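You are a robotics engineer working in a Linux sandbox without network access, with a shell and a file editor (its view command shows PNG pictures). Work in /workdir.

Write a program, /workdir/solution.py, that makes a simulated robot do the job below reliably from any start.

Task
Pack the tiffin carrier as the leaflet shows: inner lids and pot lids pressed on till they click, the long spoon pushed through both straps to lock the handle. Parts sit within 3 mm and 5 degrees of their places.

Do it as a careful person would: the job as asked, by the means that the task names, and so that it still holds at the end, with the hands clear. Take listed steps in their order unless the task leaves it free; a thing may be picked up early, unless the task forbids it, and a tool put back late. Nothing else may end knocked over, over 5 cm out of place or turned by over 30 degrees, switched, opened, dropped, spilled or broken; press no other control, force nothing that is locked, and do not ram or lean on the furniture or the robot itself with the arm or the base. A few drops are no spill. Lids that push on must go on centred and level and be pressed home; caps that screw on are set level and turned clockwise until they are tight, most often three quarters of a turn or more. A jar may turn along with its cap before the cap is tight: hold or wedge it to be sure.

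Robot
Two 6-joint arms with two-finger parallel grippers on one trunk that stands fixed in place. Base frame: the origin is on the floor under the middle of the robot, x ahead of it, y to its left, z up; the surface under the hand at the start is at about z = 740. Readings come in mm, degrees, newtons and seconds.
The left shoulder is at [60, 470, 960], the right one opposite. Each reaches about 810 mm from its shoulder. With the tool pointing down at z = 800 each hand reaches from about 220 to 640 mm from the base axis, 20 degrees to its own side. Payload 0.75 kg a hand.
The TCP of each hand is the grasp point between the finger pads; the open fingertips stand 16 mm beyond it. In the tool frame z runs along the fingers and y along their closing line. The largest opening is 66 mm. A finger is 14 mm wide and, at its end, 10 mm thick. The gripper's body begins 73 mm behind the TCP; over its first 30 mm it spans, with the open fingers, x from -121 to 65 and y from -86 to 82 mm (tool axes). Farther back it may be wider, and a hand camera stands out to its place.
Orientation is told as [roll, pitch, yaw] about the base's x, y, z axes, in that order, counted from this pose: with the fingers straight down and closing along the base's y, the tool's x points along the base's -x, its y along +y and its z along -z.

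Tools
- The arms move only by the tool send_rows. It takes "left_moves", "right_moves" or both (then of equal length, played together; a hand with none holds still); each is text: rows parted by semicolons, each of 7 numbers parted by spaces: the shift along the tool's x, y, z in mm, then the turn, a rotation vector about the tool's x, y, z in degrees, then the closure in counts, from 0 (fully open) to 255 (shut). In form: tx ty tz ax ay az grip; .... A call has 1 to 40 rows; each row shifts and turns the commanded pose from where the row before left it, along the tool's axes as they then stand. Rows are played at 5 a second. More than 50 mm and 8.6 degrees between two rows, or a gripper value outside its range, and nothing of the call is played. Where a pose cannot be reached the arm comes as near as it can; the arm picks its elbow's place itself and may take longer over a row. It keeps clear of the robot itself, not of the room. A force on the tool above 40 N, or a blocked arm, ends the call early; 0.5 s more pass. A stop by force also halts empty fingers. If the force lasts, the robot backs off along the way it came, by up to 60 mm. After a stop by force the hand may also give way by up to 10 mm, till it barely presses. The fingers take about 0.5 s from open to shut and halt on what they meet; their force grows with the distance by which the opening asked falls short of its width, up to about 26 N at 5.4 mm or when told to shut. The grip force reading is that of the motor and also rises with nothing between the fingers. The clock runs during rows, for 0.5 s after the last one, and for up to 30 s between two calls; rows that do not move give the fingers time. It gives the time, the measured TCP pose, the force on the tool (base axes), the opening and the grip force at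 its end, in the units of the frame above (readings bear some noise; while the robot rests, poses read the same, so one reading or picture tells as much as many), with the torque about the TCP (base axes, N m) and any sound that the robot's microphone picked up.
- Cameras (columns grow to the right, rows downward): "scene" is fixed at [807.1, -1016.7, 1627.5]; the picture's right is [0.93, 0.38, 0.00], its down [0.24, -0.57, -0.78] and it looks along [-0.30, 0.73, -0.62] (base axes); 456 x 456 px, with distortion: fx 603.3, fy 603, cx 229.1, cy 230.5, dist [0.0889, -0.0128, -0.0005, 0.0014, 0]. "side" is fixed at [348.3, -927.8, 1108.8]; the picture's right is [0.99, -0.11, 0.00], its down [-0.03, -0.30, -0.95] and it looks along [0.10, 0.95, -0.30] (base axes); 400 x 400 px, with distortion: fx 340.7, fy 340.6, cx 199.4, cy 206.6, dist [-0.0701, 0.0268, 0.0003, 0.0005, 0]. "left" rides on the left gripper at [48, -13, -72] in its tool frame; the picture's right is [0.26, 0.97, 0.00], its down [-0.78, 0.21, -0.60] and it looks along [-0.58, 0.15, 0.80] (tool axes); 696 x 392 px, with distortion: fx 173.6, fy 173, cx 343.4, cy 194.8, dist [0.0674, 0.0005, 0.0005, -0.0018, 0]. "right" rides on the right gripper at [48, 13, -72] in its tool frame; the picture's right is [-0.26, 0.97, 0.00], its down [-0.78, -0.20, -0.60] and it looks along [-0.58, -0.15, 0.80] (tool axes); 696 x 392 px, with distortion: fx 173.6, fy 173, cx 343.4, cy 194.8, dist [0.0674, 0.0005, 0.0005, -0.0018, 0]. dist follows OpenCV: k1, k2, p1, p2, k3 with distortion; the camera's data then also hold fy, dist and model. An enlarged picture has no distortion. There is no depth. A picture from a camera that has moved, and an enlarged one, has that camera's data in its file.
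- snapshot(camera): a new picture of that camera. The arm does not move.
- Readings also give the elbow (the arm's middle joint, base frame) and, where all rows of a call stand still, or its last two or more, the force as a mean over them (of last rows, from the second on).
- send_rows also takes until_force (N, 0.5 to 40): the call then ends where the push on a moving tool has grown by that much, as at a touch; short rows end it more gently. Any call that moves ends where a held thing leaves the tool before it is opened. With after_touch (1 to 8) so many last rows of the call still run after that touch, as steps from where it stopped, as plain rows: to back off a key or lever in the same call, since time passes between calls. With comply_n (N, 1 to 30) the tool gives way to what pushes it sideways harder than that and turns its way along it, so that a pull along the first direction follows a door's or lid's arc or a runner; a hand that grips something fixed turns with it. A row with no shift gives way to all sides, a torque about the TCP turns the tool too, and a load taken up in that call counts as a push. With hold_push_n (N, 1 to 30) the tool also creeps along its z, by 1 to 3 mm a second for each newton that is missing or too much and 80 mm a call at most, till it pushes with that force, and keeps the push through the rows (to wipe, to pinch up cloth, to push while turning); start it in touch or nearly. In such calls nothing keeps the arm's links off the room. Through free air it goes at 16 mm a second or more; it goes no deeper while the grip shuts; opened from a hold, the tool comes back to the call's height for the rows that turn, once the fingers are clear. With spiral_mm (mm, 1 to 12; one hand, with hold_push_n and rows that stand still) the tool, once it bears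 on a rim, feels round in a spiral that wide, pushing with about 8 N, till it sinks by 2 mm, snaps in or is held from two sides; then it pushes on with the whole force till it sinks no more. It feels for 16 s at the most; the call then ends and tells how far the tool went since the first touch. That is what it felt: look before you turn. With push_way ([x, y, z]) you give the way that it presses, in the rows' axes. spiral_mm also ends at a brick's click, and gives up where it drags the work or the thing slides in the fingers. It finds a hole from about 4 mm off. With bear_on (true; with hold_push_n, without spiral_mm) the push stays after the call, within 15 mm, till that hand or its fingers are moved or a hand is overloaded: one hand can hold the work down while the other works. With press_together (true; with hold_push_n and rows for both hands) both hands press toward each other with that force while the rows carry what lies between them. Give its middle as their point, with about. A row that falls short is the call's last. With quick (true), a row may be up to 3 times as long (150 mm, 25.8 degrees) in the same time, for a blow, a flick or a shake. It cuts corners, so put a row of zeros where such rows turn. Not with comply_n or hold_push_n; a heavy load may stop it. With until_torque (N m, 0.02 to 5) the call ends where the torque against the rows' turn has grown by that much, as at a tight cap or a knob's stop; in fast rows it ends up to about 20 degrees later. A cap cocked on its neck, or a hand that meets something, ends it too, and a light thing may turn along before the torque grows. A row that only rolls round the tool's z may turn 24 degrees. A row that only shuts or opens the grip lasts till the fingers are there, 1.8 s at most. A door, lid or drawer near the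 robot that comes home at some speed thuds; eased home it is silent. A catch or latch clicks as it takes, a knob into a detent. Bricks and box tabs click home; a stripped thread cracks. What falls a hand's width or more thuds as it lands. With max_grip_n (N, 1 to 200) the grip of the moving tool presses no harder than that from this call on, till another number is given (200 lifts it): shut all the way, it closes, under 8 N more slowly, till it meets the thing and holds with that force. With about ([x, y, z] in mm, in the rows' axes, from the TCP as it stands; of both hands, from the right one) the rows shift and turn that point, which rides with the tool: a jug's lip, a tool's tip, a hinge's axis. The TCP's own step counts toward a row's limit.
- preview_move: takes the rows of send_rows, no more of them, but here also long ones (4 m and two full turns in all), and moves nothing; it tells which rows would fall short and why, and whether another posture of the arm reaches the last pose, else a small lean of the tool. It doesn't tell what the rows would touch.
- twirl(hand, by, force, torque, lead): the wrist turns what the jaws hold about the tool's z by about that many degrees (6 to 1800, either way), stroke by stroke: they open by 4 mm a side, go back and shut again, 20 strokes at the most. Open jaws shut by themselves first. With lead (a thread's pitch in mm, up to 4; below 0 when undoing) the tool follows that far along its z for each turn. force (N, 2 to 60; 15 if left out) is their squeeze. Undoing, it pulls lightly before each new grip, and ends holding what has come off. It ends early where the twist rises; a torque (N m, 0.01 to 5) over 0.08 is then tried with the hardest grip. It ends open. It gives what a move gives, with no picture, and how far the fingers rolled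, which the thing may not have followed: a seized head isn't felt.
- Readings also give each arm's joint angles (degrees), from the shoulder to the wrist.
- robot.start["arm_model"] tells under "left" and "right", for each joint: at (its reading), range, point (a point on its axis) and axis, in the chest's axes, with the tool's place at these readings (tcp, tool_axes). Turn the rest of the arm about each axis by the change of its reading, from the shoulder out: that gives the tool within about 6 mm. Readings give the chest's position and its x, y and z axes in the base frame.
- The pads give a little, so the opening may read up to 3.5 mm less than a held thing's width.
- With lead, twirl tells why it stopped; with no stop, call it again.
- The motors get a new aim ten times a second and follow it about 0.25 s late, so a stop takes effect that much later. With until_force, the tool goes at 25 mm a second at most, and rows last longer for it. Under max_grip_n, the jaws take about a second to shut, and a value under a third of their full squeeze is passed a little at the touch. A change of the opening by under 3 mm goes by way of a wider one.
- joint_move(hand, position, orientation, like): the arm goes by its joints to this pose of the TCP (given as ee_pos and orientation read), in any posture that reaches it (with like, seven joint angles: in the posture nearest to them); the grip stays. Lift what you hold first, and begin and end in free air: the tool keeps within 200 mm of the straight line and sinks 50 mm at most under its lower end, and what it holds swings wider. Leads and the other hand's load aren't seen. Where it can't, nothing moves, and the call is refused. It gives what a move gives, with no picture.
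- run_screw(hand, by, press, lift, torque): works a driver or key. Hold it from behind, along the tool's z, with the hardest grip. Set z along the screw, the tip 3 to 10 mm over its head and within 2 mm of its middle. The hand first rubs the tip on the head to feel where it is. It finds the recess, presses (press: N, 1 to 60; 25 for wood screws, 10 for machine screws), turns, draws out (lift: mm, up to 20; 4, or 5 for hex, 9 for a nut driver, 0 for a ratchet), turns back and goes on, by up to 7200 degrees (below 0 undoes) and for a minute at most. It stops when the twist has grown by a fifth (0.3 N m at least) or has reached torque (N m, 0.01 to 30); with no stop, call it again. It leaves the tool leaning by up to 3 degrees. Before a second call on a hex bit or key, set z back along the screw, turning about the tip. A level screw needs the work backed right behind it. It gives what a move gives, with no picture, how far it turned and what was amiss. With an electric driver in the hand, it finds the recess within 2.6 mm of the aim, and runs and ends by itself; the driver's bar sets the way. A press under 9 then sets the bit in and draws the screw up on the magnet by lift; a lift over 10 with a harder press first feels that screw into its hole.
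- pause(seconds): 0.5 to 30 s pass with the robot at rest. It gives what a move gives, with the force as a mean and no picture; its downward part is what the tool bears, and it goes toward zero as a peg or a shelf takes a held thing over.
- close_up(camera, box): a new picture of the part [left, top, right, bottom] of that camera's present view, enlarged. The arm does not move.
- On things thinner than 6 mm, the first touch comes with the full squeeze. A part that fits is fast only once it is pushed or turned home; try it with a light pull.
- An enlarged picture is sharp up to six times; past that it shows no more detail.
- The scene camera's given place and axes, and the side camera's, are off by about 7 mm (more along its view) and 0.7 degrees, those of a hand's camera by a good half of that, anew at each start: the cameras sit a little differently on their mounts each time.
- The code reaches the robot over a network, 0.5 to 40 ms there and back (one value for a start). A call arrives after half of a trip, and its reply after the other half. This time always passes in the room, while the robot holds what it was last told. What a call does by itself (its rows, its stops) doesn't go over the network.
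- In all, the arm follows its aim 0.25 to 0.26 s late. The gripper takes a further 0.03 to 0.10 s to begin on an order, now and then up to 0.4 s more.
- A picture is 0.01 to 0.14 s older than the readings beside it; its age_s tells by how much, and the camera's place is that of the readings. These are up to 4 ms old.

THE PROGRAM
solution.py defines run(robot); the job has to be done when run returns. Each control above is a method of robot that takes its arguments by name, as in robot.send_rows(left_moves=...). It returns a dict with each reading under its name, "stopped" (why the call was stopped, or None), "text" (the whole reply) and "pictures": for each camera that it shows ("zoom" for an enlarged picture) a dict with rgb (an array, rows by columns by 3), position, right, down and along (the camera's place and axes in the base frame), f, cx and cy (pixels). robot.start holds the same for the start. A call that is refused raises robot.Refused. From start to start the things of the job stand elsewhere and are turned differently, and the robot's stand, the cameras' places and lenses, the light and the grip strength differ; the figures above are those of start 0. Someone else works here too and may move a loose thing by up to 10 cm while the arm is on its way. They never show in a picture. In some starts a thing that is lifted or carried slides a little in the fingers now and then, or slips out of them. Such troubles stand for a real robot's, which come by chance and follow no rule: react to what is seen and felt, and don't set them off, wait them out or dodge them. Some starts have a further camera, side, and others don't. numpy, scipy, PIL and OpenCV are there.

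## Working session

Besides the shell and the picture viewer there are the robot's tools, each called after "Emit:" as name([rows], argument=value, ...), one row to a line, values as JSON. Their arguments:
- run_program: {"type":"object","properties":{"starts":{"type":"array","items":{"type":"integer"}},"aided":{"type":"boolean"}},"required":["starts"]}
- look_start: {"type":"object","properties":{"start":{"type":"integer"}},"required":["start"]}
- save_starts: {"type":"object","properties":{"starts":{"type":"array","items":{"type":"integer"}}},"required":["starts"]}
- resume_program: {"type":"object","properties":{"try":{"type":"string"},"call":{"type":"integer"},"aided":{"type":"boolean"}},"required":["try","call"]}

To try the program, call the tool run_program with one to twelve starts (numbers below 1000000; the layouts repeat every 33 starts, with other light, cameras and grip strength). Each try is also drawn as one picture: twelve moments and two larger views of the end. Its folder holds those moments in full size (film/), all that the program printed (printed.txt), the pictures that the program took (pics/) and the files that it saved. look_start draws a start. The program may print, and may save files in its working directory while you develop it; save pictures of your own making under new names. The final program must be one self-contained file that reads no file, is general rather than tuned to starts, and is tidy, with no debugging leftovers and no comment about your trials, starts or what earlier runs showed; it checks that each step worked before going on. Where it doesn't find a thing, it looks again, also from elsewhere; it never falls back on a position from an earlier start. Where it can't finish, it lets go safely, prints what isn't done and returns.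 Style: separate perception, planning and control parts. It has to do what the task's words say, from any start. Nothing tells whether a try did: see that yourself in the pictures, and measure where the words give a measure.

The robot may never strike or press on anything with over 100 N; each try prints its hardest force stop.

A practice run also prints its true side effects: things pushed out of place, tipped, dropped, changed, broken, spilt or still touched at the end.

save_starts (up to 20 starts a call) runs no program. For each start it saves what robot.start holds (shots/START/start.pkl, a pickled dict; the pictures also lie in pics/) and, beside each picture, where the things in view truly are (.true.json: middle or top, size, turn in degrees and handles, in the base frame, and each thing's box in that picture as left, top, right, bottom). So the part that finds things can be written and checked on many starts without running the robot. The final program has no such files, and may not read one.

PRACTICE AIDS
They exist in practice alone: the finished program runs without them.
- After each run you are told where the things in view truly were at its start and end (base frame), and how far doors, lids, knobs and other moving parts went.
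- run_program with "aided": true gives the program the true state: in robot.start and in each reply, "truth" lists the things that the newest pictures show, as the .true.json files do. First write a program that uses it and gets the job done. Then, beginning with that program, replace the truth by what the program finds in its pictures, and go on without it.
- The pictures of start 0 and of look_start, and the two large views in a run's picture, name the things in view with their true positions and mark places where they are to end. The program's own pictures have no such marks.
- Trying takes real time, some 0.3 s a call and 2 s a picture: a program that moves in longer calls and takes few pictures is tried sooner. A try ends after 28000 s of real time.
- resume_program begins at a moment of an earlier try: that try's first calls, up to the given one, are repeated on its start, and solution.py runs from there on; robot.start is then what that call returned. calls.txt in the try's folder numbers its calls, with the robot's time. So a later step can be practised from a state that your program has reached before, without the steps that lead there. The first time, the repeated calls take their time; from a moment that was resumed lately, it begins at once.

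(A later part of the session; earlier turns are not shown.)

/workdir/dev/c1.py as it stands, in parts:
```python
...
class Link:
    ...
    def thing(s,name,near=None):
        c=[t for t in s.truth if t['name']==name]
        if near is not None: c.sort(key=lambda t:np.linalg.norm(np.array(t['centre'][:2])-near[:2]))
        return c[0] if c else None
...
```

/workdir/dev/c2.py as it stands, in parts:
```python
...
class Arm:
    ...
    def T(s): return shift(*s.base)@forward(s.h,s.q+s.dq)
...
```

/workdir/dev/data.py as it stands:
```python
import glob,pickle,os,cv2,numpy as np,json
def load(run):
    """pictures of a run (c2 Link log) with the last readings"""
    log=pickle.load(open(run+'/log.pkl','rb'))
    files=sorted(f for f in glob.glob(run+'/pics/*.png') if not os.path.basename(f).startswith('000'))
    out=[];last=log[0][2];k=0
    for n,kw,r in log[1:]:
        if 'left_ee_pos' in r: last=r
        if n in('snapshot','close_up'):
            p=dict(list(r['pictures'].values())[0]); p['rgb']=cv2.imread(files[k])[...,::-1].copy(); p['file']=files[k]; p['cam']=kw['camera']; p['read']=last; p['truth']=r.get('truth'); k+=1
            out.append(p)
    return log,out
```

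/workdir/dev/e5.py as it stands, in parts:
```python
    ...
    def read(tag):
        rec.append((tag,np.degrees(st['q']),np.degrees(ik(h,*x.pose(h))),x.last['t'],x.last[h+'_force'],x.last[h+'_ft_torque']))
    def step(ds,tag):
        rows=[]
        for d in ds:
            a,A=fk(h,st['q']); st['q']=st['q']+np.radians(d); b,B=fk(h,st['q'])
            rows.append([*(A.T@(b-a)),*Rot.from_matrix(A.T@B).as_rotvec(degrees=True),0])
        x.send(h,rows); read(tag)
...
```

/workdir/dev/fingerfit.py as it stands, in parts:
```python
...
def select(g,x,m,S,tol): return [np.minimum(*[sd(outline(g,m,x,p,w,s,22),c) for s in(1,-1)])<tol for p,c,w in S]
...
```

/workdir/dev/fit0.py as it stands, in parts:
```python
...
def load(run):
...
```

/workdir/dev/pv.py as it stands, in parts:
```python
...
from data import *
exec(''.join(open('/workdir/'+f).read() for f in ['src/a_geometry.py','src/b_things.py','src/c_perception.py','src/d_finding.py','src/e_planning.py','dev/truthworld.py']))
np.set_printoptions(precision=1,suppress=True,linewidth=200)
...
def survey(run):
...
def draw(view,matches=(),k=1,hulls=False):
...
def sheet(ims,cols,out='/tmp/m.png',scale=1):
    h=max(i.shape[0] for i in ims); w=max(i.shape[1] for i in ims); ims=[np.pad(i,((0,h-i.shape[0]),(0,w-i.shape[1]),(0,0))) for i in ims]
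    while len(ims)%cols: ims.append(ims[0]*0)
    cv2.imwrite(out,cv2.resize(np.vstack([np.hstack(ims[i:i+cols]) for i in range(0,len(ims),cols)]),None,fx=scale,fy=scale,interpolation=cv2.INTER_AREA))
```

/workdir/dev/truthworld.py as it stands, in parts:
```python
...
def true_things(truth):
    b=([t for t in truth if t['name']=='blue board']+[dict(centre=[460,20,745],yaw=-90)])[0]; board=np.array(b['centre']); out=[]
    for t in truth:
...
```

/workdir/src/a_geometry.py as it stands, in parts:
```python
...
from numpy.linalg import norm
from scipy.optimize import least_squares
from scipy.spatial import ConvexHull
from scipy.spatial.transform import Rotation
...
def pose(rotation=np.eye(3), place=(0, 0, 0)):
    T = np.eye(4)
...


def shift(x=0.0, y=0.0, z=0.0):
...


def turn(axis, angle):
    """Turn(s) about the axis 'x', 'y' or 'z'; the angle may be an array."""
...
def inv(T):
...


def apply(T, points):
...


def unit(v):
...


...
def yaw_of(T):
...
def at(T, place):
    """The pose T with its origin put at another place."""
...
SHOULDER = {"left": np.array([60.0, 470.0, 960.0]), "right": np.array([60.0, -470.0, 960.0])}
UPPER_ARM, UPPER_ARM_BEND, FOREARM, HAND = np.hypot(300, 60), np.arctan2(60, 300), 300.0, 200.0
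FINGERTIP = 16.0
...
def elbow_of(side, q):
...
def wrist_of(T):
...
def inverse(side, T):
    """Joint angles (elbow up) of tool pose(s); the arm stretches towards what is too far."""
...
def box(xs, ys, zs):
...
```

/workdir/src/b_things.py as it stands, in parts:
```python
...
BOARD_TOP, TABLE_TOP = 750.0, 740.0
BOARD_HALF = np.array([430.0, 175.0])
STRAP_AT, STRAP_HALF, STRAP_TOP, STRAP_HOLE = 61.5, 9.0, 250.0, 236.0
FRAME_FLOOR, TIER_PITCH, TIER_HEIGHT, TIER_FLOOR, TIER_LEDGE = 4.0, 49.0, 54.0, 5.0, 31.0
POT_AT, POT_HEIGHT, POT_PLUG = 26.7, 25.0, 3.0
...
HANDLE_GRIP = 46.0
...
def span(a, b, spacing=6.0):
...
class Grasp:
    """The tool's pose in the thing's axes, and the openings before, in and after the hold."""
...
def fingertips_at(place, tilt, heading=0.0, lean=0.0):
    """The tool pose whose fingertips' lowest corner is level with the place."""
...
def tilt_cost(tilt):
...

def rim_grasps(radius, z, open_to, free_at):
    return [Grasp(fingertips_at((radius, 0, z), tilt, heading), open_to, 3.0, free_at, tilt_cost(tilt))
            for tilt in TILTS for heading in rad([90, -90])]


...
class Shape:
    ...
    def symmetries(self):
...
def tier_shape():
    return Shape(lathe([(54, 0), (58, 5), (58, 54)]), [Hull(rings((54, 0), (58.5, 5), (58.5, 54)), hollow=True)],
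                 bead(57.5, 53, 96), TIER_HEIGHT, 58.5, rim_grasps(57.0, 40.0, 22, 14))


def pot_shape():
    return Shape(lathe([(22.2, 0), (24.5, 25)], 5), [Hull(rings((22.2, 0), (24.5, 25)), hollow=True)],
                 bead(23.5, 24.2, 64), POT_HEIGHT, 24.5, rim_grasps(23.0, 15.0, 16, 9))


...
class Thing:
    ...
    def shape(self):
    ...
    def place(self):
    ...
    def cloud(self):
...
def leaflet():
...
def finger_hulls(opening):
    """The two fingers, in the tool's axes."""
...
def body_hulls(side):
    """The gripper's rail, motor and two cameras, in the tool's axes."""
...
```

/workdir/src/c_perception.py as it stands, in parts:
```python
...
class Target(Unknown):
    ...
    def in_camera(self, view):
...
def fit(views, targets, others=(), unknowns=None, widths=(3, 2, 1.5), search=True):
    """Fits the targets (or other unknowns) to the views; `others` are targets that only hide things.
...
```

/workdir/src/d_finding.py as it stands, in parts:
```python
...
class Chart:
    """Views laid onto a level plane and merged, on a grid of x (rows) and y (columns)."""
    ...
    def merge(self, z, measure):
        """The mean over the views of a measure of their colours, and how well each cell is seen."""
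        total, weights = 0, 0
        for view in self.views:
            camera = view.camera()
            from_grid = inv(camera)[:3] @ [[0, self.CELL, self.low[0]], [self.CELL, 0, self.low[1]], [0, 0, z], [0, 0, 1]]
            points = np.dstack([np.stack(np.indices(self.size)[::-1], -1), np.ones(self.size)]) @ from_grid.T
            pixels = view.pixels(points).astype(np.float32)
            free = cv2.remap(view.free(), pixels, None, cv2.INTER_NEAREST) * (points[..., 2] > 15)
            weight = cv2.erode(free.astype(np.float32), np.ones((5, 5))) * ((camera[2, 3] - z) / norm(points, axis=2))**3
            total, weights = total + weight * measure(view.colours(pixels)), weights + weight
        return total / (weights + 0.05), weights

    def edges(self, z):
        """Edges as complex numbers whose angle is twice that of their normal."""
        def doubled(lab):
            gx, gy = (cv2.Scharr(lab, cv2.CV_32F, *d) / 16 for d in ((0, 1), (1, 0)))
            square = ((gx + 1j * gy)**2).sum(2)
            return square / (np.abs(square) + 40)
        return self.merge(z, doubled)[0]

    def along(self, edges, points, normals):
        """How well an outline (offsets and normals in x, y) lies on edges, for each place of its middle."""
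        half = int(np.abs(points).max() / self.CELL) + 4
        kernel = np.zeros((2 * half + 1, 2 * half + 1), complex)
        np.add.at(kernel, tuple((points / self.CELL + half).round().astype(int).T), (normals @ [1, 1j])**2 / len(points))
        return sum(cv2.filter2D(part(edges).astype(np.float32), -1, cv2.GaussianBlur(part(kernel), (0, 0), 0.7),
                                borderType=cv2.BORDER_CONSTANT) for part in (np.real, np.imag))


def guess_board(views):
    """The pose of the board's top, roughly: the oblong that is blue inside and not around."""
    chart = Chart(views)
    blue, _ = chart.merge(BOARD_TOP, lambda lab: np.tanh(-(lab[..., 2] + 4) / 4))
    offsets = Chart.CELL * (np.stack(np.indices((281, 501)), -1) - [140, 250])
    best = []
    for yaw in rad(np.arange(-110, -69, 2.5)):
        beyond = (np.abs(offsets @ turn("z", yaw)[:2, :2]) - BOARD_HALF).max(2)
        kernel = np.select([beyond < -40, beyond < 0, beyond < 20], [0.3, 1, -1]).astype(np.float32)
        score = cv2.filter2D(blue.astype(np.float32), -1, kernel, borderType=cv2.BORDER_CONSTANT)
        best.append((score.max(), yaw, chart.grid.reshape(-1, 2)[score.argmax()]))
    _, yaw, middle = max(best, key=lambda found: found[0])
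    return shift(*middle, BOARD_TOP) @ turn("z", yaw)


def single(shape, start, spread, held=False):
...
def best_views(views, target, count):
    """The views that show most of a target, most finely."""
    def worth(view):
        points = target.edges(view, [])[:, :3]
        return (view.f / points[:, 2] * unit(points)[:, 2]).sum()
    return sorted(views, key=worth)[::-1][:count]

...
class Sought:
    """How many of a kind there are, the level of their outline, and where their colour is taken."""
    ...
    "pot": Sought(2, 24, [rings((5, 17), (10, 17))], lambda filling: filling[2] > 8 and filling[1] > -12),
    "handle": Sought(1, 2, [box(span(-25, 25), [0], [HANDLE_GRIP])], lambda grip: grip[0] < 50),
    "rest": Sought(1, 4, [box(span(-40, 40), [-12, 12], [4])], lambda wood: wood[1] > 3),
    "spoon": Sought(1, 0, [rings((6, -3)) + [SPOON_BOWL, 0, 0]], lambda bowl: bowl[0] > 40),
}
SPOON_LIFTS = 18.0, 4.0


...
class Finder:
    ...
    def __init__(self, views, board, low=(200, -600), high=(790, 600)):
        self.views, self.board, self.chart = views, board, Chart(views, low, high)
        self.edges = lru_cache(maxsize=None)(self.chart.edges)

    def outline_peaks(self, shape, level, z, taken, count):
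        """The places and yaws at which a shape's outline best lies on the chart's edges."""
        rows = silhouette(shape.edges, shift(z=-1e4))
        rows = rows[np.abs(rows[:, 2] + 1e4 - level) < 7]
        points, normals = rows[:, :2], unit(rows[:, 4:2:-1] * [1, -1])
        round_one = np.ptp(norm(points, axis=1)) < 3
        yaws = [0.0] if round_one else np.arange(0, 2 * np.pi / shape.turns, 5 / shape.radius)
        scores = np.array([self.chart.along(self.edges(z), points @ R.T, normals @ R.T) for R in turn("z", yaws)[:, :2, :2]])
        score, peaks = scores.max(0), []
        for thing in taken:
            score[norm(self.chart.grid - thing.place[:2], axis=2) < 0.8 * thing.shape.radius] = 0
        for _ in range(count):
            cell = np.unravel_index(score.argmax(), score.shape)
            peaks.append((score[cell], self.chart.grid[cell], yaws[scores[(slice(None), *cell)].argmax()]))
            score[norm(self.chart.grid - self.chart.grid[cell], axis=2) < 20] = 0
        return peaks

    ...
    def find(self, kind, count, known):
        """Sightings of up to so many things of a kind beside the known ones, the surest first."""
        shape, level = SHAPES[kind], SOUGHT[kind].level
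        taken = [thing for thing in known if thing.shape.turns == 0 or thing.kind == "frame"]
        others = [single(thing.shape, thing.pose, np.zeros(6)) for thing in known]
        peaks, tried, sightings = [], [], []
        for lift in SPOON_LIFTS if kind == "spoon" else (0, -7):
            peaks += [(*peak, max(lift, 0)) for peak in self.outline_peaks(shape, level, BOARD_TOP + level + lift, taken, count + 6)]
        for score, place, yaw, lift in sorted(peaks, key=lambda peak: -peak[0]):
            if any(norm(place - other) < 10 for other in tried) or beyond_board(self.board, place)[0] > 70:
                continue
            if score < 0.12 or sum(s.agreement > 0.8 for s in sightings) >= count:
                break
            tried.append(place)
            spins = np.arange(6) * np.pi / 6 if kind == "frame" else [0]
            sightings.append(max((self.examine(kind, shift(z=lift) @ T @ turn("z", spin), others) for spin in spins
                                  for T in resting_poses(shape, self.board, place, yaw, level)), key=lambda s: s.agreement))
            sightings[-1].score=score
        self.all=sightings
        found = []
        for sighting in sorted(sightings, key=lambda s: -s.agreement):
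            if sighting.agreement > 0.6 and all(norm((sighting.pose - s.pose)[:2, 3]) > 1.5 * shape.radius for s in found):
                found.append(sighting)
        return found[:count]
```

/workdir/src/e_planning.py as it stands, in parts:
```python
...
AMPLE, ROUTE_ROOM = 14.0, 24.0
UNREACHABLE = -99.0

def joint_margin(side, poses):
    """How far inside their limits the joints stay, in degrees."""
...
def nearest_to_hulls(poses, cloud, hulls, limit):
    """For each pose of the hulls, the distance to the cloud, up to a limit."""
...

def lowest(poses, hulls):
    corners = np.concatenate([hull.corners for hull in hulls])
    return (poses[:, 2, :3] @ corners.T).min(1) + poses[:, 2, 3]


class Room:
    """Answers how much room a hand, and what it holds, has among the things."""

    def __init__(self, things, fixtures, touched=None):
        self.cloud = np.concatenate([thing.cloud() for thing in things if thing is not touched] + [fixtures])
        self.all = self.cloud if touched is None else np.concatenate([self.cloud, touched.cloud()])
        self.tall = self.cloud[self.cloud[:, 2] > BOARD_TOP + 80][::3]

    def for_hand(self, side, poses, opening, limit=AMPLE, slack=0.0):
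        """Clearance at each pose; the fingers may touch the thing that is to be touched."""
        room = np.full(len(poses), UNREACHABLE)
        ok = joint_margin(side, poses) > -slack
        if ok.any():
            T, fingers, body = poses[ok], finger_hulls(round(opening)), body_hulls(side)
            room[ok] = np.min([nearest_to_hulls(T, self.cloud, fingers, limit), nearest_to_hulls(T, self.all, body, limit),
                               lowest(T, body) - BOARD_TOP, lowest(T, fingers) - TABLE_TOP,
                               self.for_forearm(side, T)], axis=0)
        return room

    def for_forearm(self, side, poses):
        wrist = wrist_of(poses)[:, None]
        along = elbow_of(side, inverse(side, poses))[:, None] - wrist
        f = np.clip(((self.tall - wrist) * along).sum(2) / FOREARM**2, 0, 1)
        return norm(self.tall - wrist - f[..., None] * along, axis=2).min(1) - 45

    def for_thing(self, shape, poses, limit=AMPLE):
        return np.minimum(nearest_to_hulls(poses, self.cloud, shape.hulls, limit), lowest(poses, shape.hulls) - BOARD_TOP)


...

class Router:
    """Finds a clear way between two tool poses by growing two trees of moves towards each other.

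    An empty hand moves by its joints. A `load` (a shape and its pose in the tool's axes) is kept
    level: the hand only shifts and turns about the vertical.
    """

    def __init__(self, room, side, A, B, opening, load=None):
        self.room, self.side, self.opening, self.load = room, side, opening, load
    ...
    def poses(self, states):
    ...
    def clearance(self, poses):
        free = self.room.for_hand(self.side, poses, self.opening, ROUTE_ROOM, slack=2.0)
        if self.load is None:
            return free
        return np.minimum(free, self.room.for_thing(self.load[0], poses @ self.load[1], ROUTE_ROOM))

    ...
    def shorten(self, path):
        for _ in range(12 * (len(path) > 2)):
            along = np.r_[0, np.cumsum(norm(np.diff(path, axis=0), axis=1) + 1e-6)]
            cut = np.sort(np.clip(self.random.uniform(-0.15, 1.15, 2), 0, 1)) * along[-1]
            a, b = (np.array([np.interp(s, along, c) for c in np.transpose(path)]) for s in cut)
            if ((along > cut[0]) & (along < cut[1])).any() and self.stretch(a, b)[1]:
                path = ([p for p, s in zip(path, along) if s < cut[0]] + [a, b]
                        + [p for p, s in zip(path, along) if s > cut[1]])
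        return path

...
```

```bash
cd /workdir && python3 - <<'E'
s=open('src/d_finding.py').read()
a=s.index('    def edges(self, z):'); b=s.index('def guess_board')
s=s[:a]+'''    def edges(self, z):
        """Edges as complex numbers whose angle is twice that of their normal."""
        def doubled(lab):
            gx, gy = (cv2.Scharr(lab, cv2.CV_32F, *d) / 16 for d in ((0, 1), (1, 0)))
            square = ((gx + 1j * gy)**2).sum(2)
            return square / (np.abs(square) + 40)
        merged = self.merge(z, doubled)[0]
        return sum(k * cv2.GaussianBlur(part, (0, 0), 0.7) for k, part in ((1, merged.real), (1j, merged.imag)))

    def correlator(self, field):
        """A function that sums the field over weighted offsets, from every cell."""
        padded = [fft.next_fast_len(n + 110) for n in self.size]
        spectrum = fft.fft2(field.astype(np.complex64), padded)

        def correlate(offsets, weights):
            kernel = np.zeros(padded, np.complex64)
            np.add.at(kernel, tuple((offsets / self.CELL).round().astype(int).T), weights)
            return fft.ifft2(spectrum * fft.fft2(kernel).conj()).real[:self.size[0], :self.size[1]]
        return correlate


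'''+s[b:]
a=s.index('    offsets = Chart.CELL * (np.stack'); b=s.index('        best.append((score.max()')
s=s[:a]+'''    correlate, offsets = chart.correlator(blue), box(np.arange(-450, 451, 4), np.arange(-195, 196, 4), [0])[:, :2]
    beyond = (np.abs(offsets) - BOARD_HALF).max(1)
    best = []
    for yaw in rad(np.arange(-110, -69, 2.5)):
        score = correlate(offsets @ turn("z", -yaw)[:2, :2], np.select([beyond < -40, beyond < 0], [0.3, 1], -1))
'''+s[b:]
s=s.replace("self.edges = lru_cache(maxsize=None)(self.chart.edges)","self.on_edges = lru_cache(maxsize=None)(lambda z: self.chart.correlator(self.chart.edges(z)))")
s=s.replace("""        scores = np.array([self.chart.along(self.edges(z), points @ R.T, normals @ R.T) for R in turn("z", yaws)[:, :2, :2]])
""","""        scores = np.array([self.on_edges(z)(points @ R.T, (normals @ R.T @ [1, 1j])**2 / len(points))
                           for R in turn("z", yaws)[:, :2, :2]])
""")
a=s.index("        total, weights = 0, 0"); b=s.index("            total, weights = total")
s=s[:a]+'''        total, weights = 0, 0
        plane = np.dstack([self.grid, np.full(self.size, z)]).astype(np.float32)
        for view in self.views:
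            camera = view.camera()
            points = cv2.transform(plane, inv(camera)[:3])
            pixels = view.pixels(points).astype(np.float32)
            free = cv2.erode(cv2.remap(view.free(), pixels, None, cv2.INTER_NEAREST) * (points[..., 2] > 15), np.ones((5, 5)))
            weight = free * (np.float32(camera[2, 3] - z) / np.sqrt(np.einsum("ijk,ijk->ij", points, points)))**3
'''+s[b:]
h=[l for l in s.split('\n') if l.startswith('    "handle": Sought')][0]
s=s.replace(h+'\n','').replace('''lambda bowl: bowl[0] > 40),\n''','''lambda bowl: bowl[0] > 40),\n    "handle": Sought(1, 2, [box(span(-25, 25), [0], [HANDLE_GRIP]), box([-55, 55], span(-12, 12), [3])],
                     lambda grip, plate: grip[0] < min(50, 0.8 * plate[0])),\n''')
s=s.replace('''        taken = [thing for thing in known if thing.shape.turns == 0 or thing.kind == "frame"]
''','''        taken = [thing for thing in known if (kind, thing.kind) != ("spoon", "rest")]
''').replace("score[norm(self.chart.grid - thing.place[:2], axis=2) < 0.8 * thing.shape.radius] = 0","score[norm(self.chart.grid - thing.place[:2], axis=2) < 0.8 * thing.shape.cloud[:, 1].max()] = 0")
open('src/d_finding.py','w').write(s)
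s=open('src/a_geometry.py').read()
s=s.replace("from scipy.optimize import least_squares\n","from scipy import fft\nfrom scipy.optimize import least_squares\n")
open('src/a_geometry.py','w').write(s)
E
cat > /tmp/t.py <<'E'
exec(open('/workdir/dev/pv.py').read())
C2=pickle.load(open('dev/det0.pkl','rb')); ims=[]
for run in ('runs/017_start22','runs/017_start27'):
    models,V,truth=survey(run); things,B=true_things(truth); views=V['left'][:8]+V['right'][:8]
    for h in models: models[h].error=C2[run][0][h]
    t=[t for t in things if t.name=='rice tier'][0]; T=single(t.shape,shift(*(C2[run][1]-B)[:3,3])@t.pose,[3,3,1,1,1,0]); vs=best_views(views,T,4); M=fit(vs,[T])
    for v in vs:
        c=v.pixels(apply(T.in_camera(v),[0,0,50]))*3; im=np.pad(draw(v,M,k=3),((200,200),(200,200),(0,0))); c=np.clip(c,0,None).astype(int); ims.append(im[c[1]+20:c[1]+380,c[0]:c[0]+400])
sheet(ims,4)
E
python3 /tmp/t.py; python3 dev/det0.py | cut -c1-60
```

```text
start0 [ 0. 16.] 0.0 [ 1.5 -3.9] 0.78 0.5 1.3 [array([ 0.6, 
start1 [ -6. -18.] 0.0 [1.9 7.4] 0.82 0.5 1.3 [array([-0.2, 
start10 [ 6. -8.] 2.5 [-0.7 -0.5] 0.79 0.5 1.3 [array([ 0.1,
start12 [-8. 10.] -2.5 [ 3. -4.] 0.77 0.5 1.3 [array([-0. , 
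start16 [ 4. -4.] 0.0 [-2.   0.2] 0.83 0.5 1.5 [array([ 0.1,
start19 [0. 8.] 0.0 [3.7 1. ] 0.73 0.5 1.3 [array([ 0.2, -0.
start22 [0. 8.] -2.5 [-2.9 -1.3] 0.79 0.5 1.4 [array([-0. , 
start23 [-6. -2.] 0.0 [4.2 1.3] 0.83 0.8 1.3 [array([-0.4,  
start26 [-14. -22.] 0.0 [1.1 3.6] 0.74 0.5 1.3 [array([-0.5,
start27 [-18. -42.] 2.5 [-2.9  8.7] 0.81 0.5 1.2 [array([-0.
start31 [-12.  -8.] 0.0 [2.1 1.3] 0.84 0.5 1.3 [array([-0.2,
start5 [-4. 24.] -2.5 [-0.7 -6.1] 0.81 0.5 1.3 [array([-0.2,
```

View /tmp/m.png

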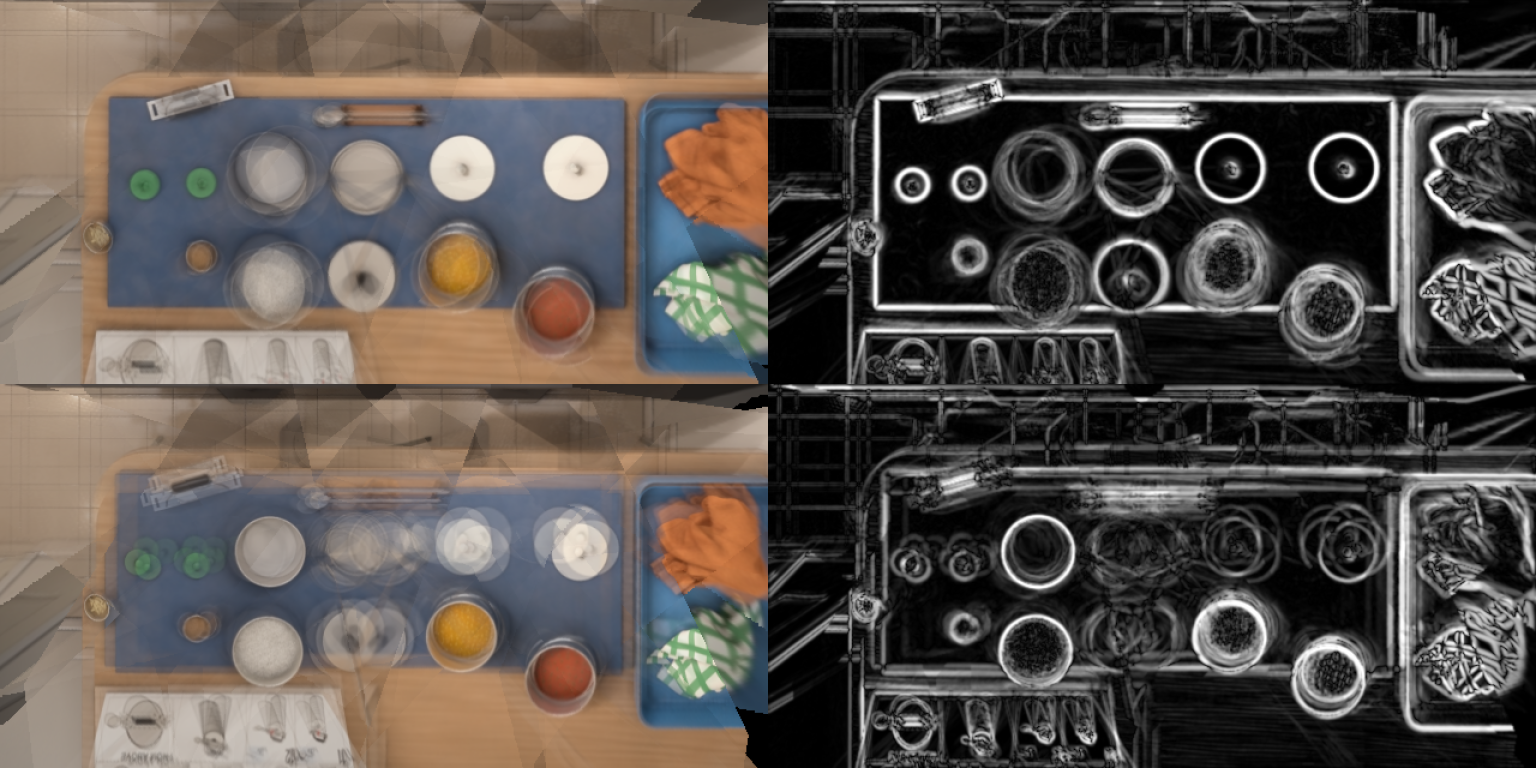

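```bash
cd /workdir && python3 /tmp/t.py && cp /tmp/m.png /tmp/m2.png
```

```text
(no output)
```

View /tmp/m2.png

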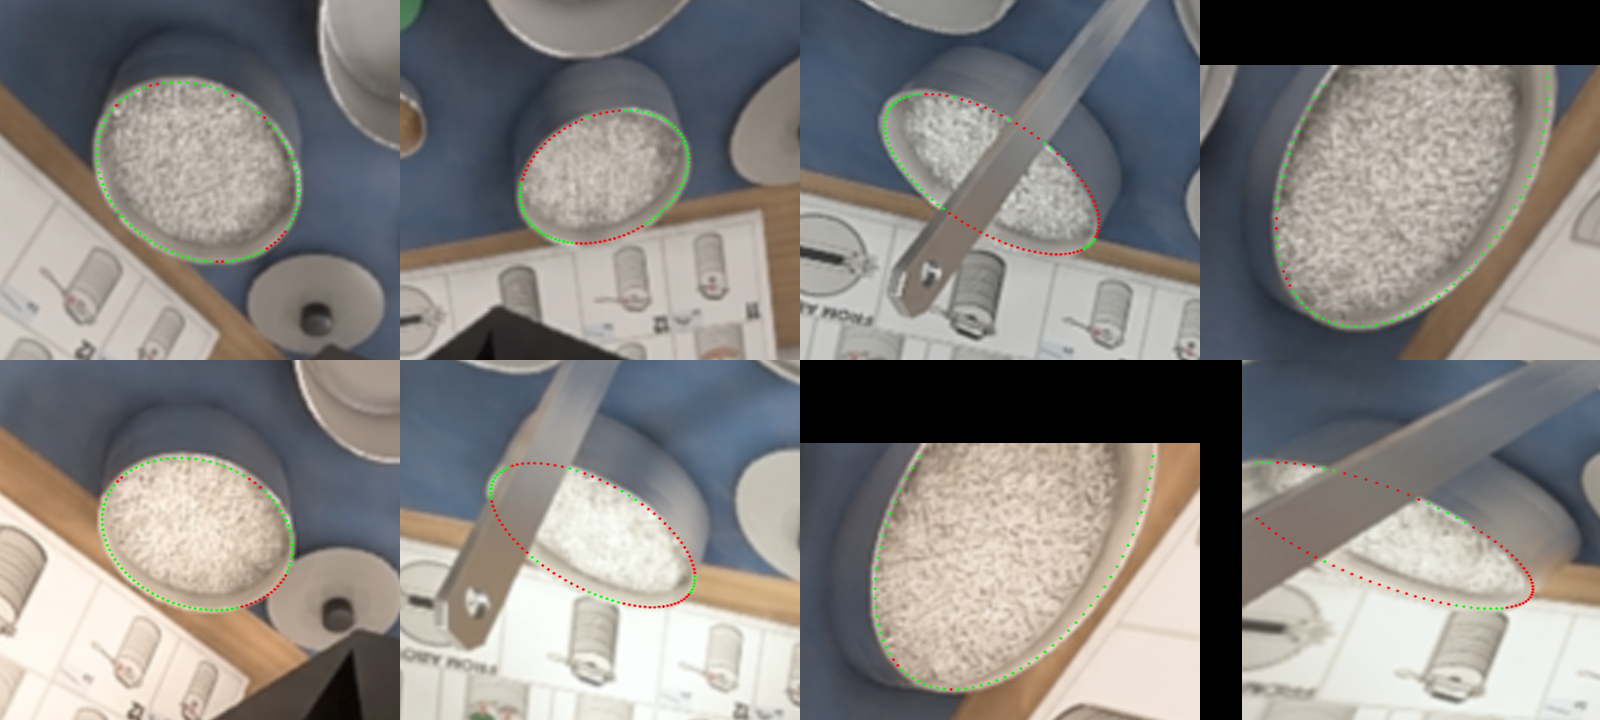

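```bash
cd /workdir && python3 - <<'E'
s=open('src/d_finding.py').read()
s=s.replace('''        points = target.edges(view, [])[:, :3]
        return (view.f / points[:, 2] * unit(points)[:, 2]).sum()''','''        points = target.edges(view, [])[:, :3]
        steepness = -unit(points) @ view.camera()[2, :3]
        return (view.f / norm(points, axis=1) * steepness**2).sum()''')
s=s.replace("sighting.agreement > 0.6 and","sighting.agreement > 0.55 and")
open('src/d_finding.py','w').write(s)

s=open('src/b_things.py').read()
s=s.replace('''def rim_grasps(radius, z, open_to, free_at):
    return [Grasp(fingertips_at((radius, 0, z), tilt, heading), open_to, 3.0, free_at, tilt_cost(tilt))
            for tilt in TILTS for heading in rad([90, -90])]''','''def rim_grasps(radius, top, depth, open_to, free_at):
    """Pinches of a wall, reaching so deep below its top."""
    return [Grasp(fingertips_at((radius, way * 0.4 * depth * np.tan(tilt), top - depth), tilt, way * np.pi / 2),
                  open_to, 3.0, free_at, tilt_cost(tilt)) for tilt in TILTS for way in (1, -1)]''')
s=s.replace("rim_grasps(57.0, 40.0, 22, 14)","rim_grasps(57.0, TIER_HEIGHT, 14, 22, 14)").replace("rim_grasps(23.0, 15.0, 16, 9)","rim_grasps(23.0, POT_HEIGHT, 11, 16, 9)")
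open('src/b_things.py','w').write(s)

s=open('src/e_planning.py').read()
a=s.index('class Room:'); b=s.index('class Router:')
s=s[:a]+'''def surroundings(board):
    """Points that fence off the leaflet behind the board, the basin beside it and the robot's stand."""
    length, depth = BOARD_HALF
    behind = box(span(-length - 40, length + 40, 14), [depth + 28], span(-10, 270, 14))
    behind[:, 1] += 0.4 * (behind[:, 2] + 10)
    beside = box(span(-length - 160, -length - 25, 14), span(-depth, depth + 100, 14), [75])
    return np.r_[apply(board, np.r_[behind, beside]), box([110, 150], span(-600, 600, 20), [833])]


class Room:
    """Answers how much room a hand, and what it holds, has among the things."""

    def __init__(self, things, board, touched=None):
        self.cloud = np.concatenate([thing.cloud() for thing in things if thing is not touched] + [surroundings(board)])
        self.all = self.cloud if touched is None else np.concatenate([self.cloud, touched.cloud()])
        self.tall = self.cloud[self.cloud[:, 2] > BOARD_TOP + 80][::3]
        self.wall = max(board[1, 3] + BOARD_HALF[0] + 215, SHOULDER["left"][1] + 95)

    def for_hand(self, side, poses, opening, limit=AMPLE, slack=0.0):
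        """Clearance at each pose; the fingers may touch the thing that is to be touched."""
        room = np.full(len(poses), UNREACHABLE)
        ok = joint_margin(side, poses) > -slack
        if ok.any():
            T, fingers, body = poses[ok], finger_hulls(round(opening)), body_hulls(side)
            room[ok] = np.min([nearest_to_hulls(T, self.cloud, fingers, limit), nearest_to_hulls(T, self.all, body, limit),
                               least(T, body) - BOARD_TOP, least(T, fingers) - TABLE_TOP,
                               least(T, body, (0, -1, 0)) + self.wall, self.for_forearm(side, T)], axis=0)
        return room

    def for_forearm(self, side, poses):
        wrist, elbow = wrist_of(poses)[:, None], elbow_of(side, inverse(side, poses))[:, None]
        f = np.clip(((self.tall - wrist) * (elbow - wrist)).sum(2) / FOREARM**2, 0, 1)
        nearest = norm(self.tall - wrist - f[..., None] * (elbow - wrist), axis=2).min(1)
        return np.minimum(nearest, self.wall - np.maximum(wrist, elbow)[:, 0, 1]) - 45

    def for_thing(self, shape, poses, limit=AMPLE):
        return nearest_to_hulls(poses, self.cloud, shape.hulls, limit)


def merit(side, room, poses):
    """Rates ways (last axis) by their least clearance and by how easy they are on the arm."""
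    q = inverse(side, poses)
    strain = np.maximum(0, 62 - deg(q[..., 2])).max(-1) / 8 + np.maximum(0, 35 - deg(q[..., 4])).max(-1) / 8
    tightest = room.min(-1)
    return np.where(tightest > 0, 6 * np.log1p(np.maximum(tightest, 0)) - strain - 0.4 * q[..., -1, 5]**2, UNREACHABLE)


BACK_OFF, LIFT, ENTRY = 80.0, 60.0, 130.0
FROM_ABOVE = np.outer([LIFT + 10, 40, 20, 0], [0, 0, 1])


def entry_ways(step, frame):
    """The ways of a thing to its seat, as shifts from the seat in the base frame."""
    if step.kind == "spoon":
        return [np.outer([175, 130, 80, 40, 0], frame[:3, 0])]
    if step.kind == "handle":
        return [np.outer([STRAP_TOP + 28 - step.seat[2, 3], 25, 0], [0, 0, 1])]
    rise = {"tier": 20, "carrier lid": 18, "inner lid": 38, "pot": 64, "pot lid": 44}[step.kind]
    rise = max(rise, 70 - step.seat[2, 3])
    return [np.r_[np.outer([ENTRY, 95, 60, 30, 0], sign * frame[:3, 1]) + [0, 0, rise],
                  np.outer([rise * 0.6, rise * 0.3, 0], [0, 0, 1])] for sign in (-1, 1)]


def shifted(poses, way):
    """Each pose moved by each shift of a way."""
    out = np.repeat(poses[:, None], len(way), axis=1)
    out[..., :3, 3] += way
    return out


@dataclass
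class Options:
    """A hand's poses for each turn of a thing, with their ratings and the way that leads to them."""
    poses: np.ndarray
    ratings: np.ndarray
    way: np.ndarray


def pick_options(room, side, thing, grasp):
    grasped = thing.pose @ thing.shape.symmetries() @ grasp.pose
    approaches = grasped[:, None] @ np.array([shift(z=-d) for d in (BACK_OFF, 45, 20, 0)])
    ways = np.concatenate([shifted(grasped, FROM_ABOVE[:2] * (not thing.packed)), approaches], axis=1)
    clearance = room.for_hand(side, ways.reshape(-1, 4, 4), grasp.open_to).reshape(ways.shape[:2])
    return Options(grasped, merit(side, clearance, ways), FROM_ABOVE)


def place_options(room, side, shape, seat, hold, opening, way):
    """Options for a hold, which is the tool's pose in the thing's axes."""
    seated = seat @ shape.symmetries() @ hold
    ways = shifted(seated, way)
    clearance = room.for_hand(side, ways.reshape(-1, 4, 4), opening).reshape(ways.shape[:2])
    crowding = AMPLE - room.for_thing(shape, shifted(seat[None], way[:1])[0])[0]
    return Options(seated, merit(side, clearance, ways) - crowding / 2, way)


@dataclass
class Plan:
    """Takes a thing to a seat with one hand; `pick` and `place` are the tool's poses."""
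    side: str
    grasp: Grasp
    pick: np.ndarray
    place: np.ndarray
    way: np.ndarray
    rating: float


def best_plan(picks, places):
    """The best match of pick options and lists of place options, both keyed by (side, grasp)."""
    best = Plan(None, None, None, None, None, UNREACHABLE)
    for (side, grasp), pick in picks.items():
        for place in places(side, grasp) if pick.ratings.max() > UNREACHABLE else ():
            swing = np.abs(inverse(side, pick.poses)[:, None, 5] - inverse(side, place.poses)[None, :, 5])
            weaker, stronger = (f(pick.ratings[:, None], place.ratings) for f in (np.minimum, np.maximum))
            total = np.where(weaker > UNREACHABLE / 2, 1.2 * weaker + 0.8 * stronger - grasp.cost - 0.5 * swing, UNREACHABLE)
            i, j = np.unravel_index(total.argmax(), total.shape)
            if total[i, j] > best.rating:
                best = Plan(side, grasp, pick.poses[i], place.poses[j], place.way, total[i, j])
    return best


class Planner:
    """Plans the transfers of one thing among the others as they lie."""

    def __init__(self, things, board, thing):
        self.others, self.board, self.thing = [other for other in things if other is not thing], board, thing
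        self.room = Room(things, board, thing)

    def picks(self, lying_at):
        thing = Thing(self.thing.name, self.thing.kind, lying_at, self.thing.packed)
        room = Room(self.others + [thing], self.board, thing)
        return {(side, grasp): pick_options(room, side, thing, grasp) for side in SHOULDER for grasp in thing.shape.grasps}

    def places(self, seat, ways):
        @lru_cache(maxsize=None)
        def options(side, grasp):
            return [place_options(self.room, side, self.thing.shape, seat, grasp.pose, grasp.free_at, way) for way in ways]
        return options

    def free_spots(self, near, count):
        """Poses on the board with room around them, spread out and close to a place."""
        half = BOARD_HALF - self.thing.shape.radius - 12
        spots = apply(self.board, box(span(-half[0], half[0], 12), span(-half[1], half[1], 12), [0]))
        clutter = cKDTree(np.concatenate([other.cloud()[:, :2] for other in self.others]))
        gaps = clutter.query(spots[:, :2])[0] - self.thing.shape.radius
        for other in self.others:
            gaps[norm((spots - other.place)[:, :2], axis=1) < other.shape.cloud[:, 1].max()] = 0
        worth, chosen = np.where(gaps > 12, 4 * np.minimum(gaps, 35) - norm(spots - near, axis=1), -np.inf), []
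        while len(chosen) < count and np.isfinite(worth.max()):
            chosen.append(spots[worth.argmax()])
            worth[norm(spots - chosen[-1], axis=1) < 55] = -np.inf
        return [shift(*spot) @ turn("z", yaw_of(self.thing.pose)) for spot in chosen]

    def relay(self, later, onward, near):
        """The best stop on the board: the rating of the two transfers, the first one's plan, and the spot.

        `later` is the planner for the second transfer, and `onward` gives its place options.
        """
        picks, best = self.picks(self.thing.pose), (UNREACHABLE, None, None)
        for spot in self.free_spots(near, 12):
            first = best_plan(picks, self.places(spot, [FROM_ABOVE]))
            if first.rating > best[0]:
                rating = min(first.rating, best_plan(later.picks(spot), onward).rating)
                best = max(best, (rating, first, spot), key=lambda found: found[0])
        return best


'''+s[b:]
s=s.replace('''def lowest(poses, hulls):
    corners = np.concatenate([hull.corners for hull in hulls])
    return (poses[:, 2, :3] @ corners.T).min(1) + poses[:, 2, 3]''','''def least(poses, hulls, way=(0, 0, 1)):
    """For each pose of the hulls, their least coordinate along a way."""
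    corners = np.concatenate([hull.corners for hull in hulls])
    return (np.array(way) @ poses[:, :3, :3] @ corners.T).min(1) + poses[:, :3, 3] @ way''')
s=s.replace('''        free = self.room.for_hand(self.side, poses, self.opening, ROUTE_ROOM, slack=2.0)
        if self.load is None:
            return free
        return np.minimum(free, self.room.for_thing(self.load[0], poses @ self.load[1], ROUTE_ROOM))''','''        rooms = [self.room.for_hand(self.side, poses, self.opening, ROUTE_ROOM, slack=2.0), poses[:, 2, 3] - CRUISE - FINGERTIP]
        if self.load is not None:
            shape, carried = self.load[0], poses @ self.load[1]
            rooms += [self.room.for_thing(shape, carried, ROUTE_ROOM), least(carried, shape.hulls) - CRUISE]
        return np.min(rooms, axis=0)''')
s=s.replace("UNREACHABLE = -99.0","CRUISE = BOARD_TOP + 42\nUNREACHABLE = -99.0").replace("for _ in range(12 * (len(path) > 2)):","for _ in range(30 * (len(path) > 2)):")
open('src/e_planning.py','w').write(s)
s=open('src/a_geometry.py').read()
s=s.replace("from scipy.spatial import ConvexHull","from scipy.spatial import ConvexHull, cKDTree")
open('src/a_geometry.py','w').write(s)
E
cat dev/layouts.py | head -20; cat > dev/plan2.py <<'E'
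exec(open('/workdir/dev/pv.py').read())
def layout(n):
    tr={}
    for f in sorted(glob.glob('shots/%d/**/*.true.json'%n,recursive=True)):
        d=json.load(open(f)); d=d if isinstance(d,list) else d.get('things',d)
        for t in d: tr[(t['name'],tuple(t['centre']))]=t
    return true_things(list(tr.values()))
if __name__=='__main__':
  for n in range(int(sys.argv[1]),33,2):
    things,B=layout(n); fr=[t for t in things if t.kind=='frame'][0]; t0=time.time()
    if fr.pose[:3,0]@(SHOULDER['right']-fr.place)<0: fr.pose=fr.pose@turn('z',np.pi)
    out=[]
    for st in leaflet():
        c=[t for t in things if not t.packed and t.kind==st.kind and (t.name==st.name or 'lid' in st.kind)]
        if not c: out.append('?'); things.append(Thing(st.name,st.kind,fr.pose@st.seat,True)); continue
        th=c[0]; P=Planner(things,B,th); on=P.places(fr.pose@st.seat,entry_ways(st,fr.pose)); pk=P.picks(th.pose); p=best_plan(pk,on)
        s='%s%.0f'%((p.side or '-')[0],p.rating)
        if p.rating<16:
            r=P.relay(P,on,fr.place+[0,0,0]); s+='(p%.0f R%.0f)'%(max(o.ratings.max() for o in pk.values()),r[0])
        out.append(s); th.pose=fr.pose@st.seat; th.packed=True
    print(n,fr.place[:2],' '.join(out),'%.0fs'%(time.time()-t0),flush=True)
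E
export OMP_NUM_THREADS=1 OPENBLAS_NUM_THREADS=1; (timeout 560 python3 dev/plan2.py 0 > /tmp/a.txt 2>&1 &  timeout 560 python3 dev/plan2.py 1 > /tmp/b.txt 2>&1; wait); cat /tmp/a.txt /tmp/b.txt | sort -n
```

```text
import json,glob,numpy as np
NOM={'carrier frame':(-45,0,875),'carrier lid':(110,0,764),'long spoon':(-148,8,768),'spoon rest':(-148,25,760),'empty tier':(-60,-160,777),'rice tier':(90,-160,777),'carrier handle':(-125,-300,777),'inner lid':(-60,160,758),'pot lid':(-35,-275,760),'dal tier':(90,160,777),'rasam tier':(110,340,777),'spice powder pot':(55,-275,762),'cashew pot':(55,-355,762)}
def layout(s):
    th={}
    for f in glob.glob(f'/workdir/shots/{s}/pics/*.true.json'):
        for t in json.load(open(f))['things']: th[(t['name'],tuple(t['centre']))]=t
    T=list(th.values()); b=[t for t in T if t['name']=='blue board']
    if not b:
        f=[t for t in T if t['name']=='carrier frame'][0]['centre']; b=[dict(name='blue board',centre=[f[0]+45,f[1],745],yaw=-90,tilt=0,guess=True)]; T+=b
    b=b[0]
    for n,o in NOM.items():
        k=(2 if n in('inner lid','pot lid') else 1)-sum(t['name']==n for t in T)
        for i in range(k): T.append(dict(name=n,centre=[b['centre'][0]+o[0],b['centre'][1]+o[1],o[2]],yaw=-90,tilt=0,guess=True))
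    return T
if __name__=='__main__':
  for s in range(9,33):
    T=layout(s); g=lambda n:[t for t in T if t['name']==n]
    f=lambda n:' '.join('%d,%d'%tuple(t['centre'][:2])+('/%d'%t['yaw'] if n in('carrier handle','long spoon','carrier frame','blue board') and t['yaw']!=-90 else '')+('^%d'%t['tilt'] if t.get('tilt') and n!='long spoon' else '')+'?'*('guess' in t) for t in g(n))
    print(s,'|'.join(f(n) for n in('blue board','carrier frame','rice tier','dal tier','rasam tier','empty tier','inner lid','cashew pot','spice powder pot','pot lid','carrier lid','carrier handle','long spoon')))
0 [415.  20.] r29 l30 l23 l32 l23 r30 r23 r21 r21 r26 l28 r26 r28 8s
1 [465. 120.] r24 l28 l22 l32 l24 l32 --99(p16 R30) --99(p15 R25) --99(p16 R30) --99(p16 R27) l17 l24 r27 26s
2 [460. -27.] r29 l28 l22 l30 l21 r31 r25 r21 r21 r27 --99(p-99 R-99) r26 r29 7s
3 [415.  20.] r29 l32 l23 l32 l23 r30 r23 r21 r21 r26 l28 r26 r28 8s
4 [465. 120.] r22 l28 l22 l32 l25 l31 --99(p16 R21) l26 --99(p16 R30) --99(p16 R27) l27 l24 r27 20s
5 [465.  70.] r24 l27 l23 l32 l23 l29 --99(p16 R27) --99(p16 R-99) --99(p16 R29) --99(p16 R23) l25 r23 r29 28s
6 [465.  70.] r24 l28 l23 l32 l23 l29 --99(p16 R27) --99(p16 R-99) --99(p16 R29) --99(p16 R23) l27 r23 r29 28s
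7 [465.  20.] r25 l29 l23 l31 l23 r28 r10(p16 R20) --99(p16 R-99) r14(p16 R25) r17 --99(p-99 R-99) r25 r29 26s
8 [415. -80.] r32 l29 r24 l29 l11(p16 R25) r31 r30 r28 r28 r28 r29 r28 r28 14s
9 [465.  70.] r24 l31 l23 l32 l23 l29 --99(p16 R25) --99(p16 R-99) --99(p15 R29) --99(p16 R23) l23 r23 r29 26s
10 [465. -30.] r29 l28 l22 l30 l21 r31 r25 r21 r22 r26 r10(p-1 R9) r27 r29 8s
11 [415.  70.] r25 l30 l23 l32 l23 l31 --99(p16 R27) --99(p16 R23) r14(p16 R29) r14(p16 R25) l29 r25 r29 34s
12 [465. -30.] r29 l29 l22 l29 l20 r31 r25 r19 r22 r26 --99(p-99 R-99) r27 r29 7s
13 [415.  70.] r25 l29 l23 l32 l23 l31 --99(p16 R23) l24 r13(p16 R29) r14(p16 R26) l29 r26 r29 29s
14 [411. -26.] r32 l29 l22 l30 l22 r32 r28 r25 r25 r27 r28 r27 r28 9s
15 [465. -30.] r29 l28 l23 l30 l21 r31 r25 r21 r21 r26 r22 r27 r29 6s
16 [415.  20.] r29 l27 l23 l32 l23 r30 r23 r21 r21 r26 l28 r26 r28 8s
17 [415.  70.] r25 l32 l22 l32 l23 l31 --99(p16 R30) --99(p16 R24) r14(p16 R29) r14(p16 R26) l29 r25 r29 39s
18 [415. -30.] r32 l29 l24 l31 l22 r32 r28 r26 r25 r27 r28 r27 r28 9s
19 [465.  70.] r24 l28 l23 l32 l23 l28 --99(p16 R20) --99(p16 R-99) --99(p16 R16) --99(p16 R12) l25 l29 r29 27s
20 [415.  20.] r29 l32 l23 l31 l24 r30 r24 r20 r22 r26 l28 r26 r28 8s
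21 [415. -30.] r32 l28 l24 l31 l22 r32 r27 r25 r24 r27 r28 r27 r28 9s
22 [422.  78.] r26 l29 l24 l32 l23 l31 --99(p16 R30) --99(p16 R24) r13(p16 R29) --99(p16 R26) l26 r25 r31 38s
23 [426.  -2.] r29 l29 l24 l31 l22 r31 r27 r7(p16 R7) r22 r25 l30 r28 r25 24s
24 [415.  20.] r29 l31 l23 l32 l23 r30 r24 r20 r22 r26 r26 r26 r28 8s
25 [415.  20.] r29 l29 l24 l32 l23 r30 r24 r21 r22 r26 l28 r27 r28 9s
26 [415.  20.] r30 l30 l23 l32 l23 r30 r23 r19 r23 r26 l28 r26 r28 8s
27 [415.  70.] r25 l31 l22 l32 l24 l30 --99(p16 R29) --99(p16 R24) r14(p16 R29) r14(p16 R26) l29 l28 r29 41s
28 [465.  70.] r24 l28 l23 l32 l23 l29 --99(p16 R23) --99(p16 R-99) --99(p16 R27) --99(p16 R22) l25 l26 r29 27s
29 [415.  20.] r29 l31 l23 l32 l23 r30 r24 r20 r23 r26 l28 r27 r28 9s
30 [465. -30.] r29 l28 l22 l30 l21 r31 r25 r21 r22 r26 --99(p-99 R-99) r27 r29 7s
31 [415. -30.] r32 l27 l22 l31 l22 r32 r28 r25 r26 r27 r28 r27 r28 9s
32 [415.  70.] r25 l32 l23 l32 l23 l31 --99(p16 R23) l24 r14(p16 R29) r14(p16 R26) l29 r26 r29 30s
```

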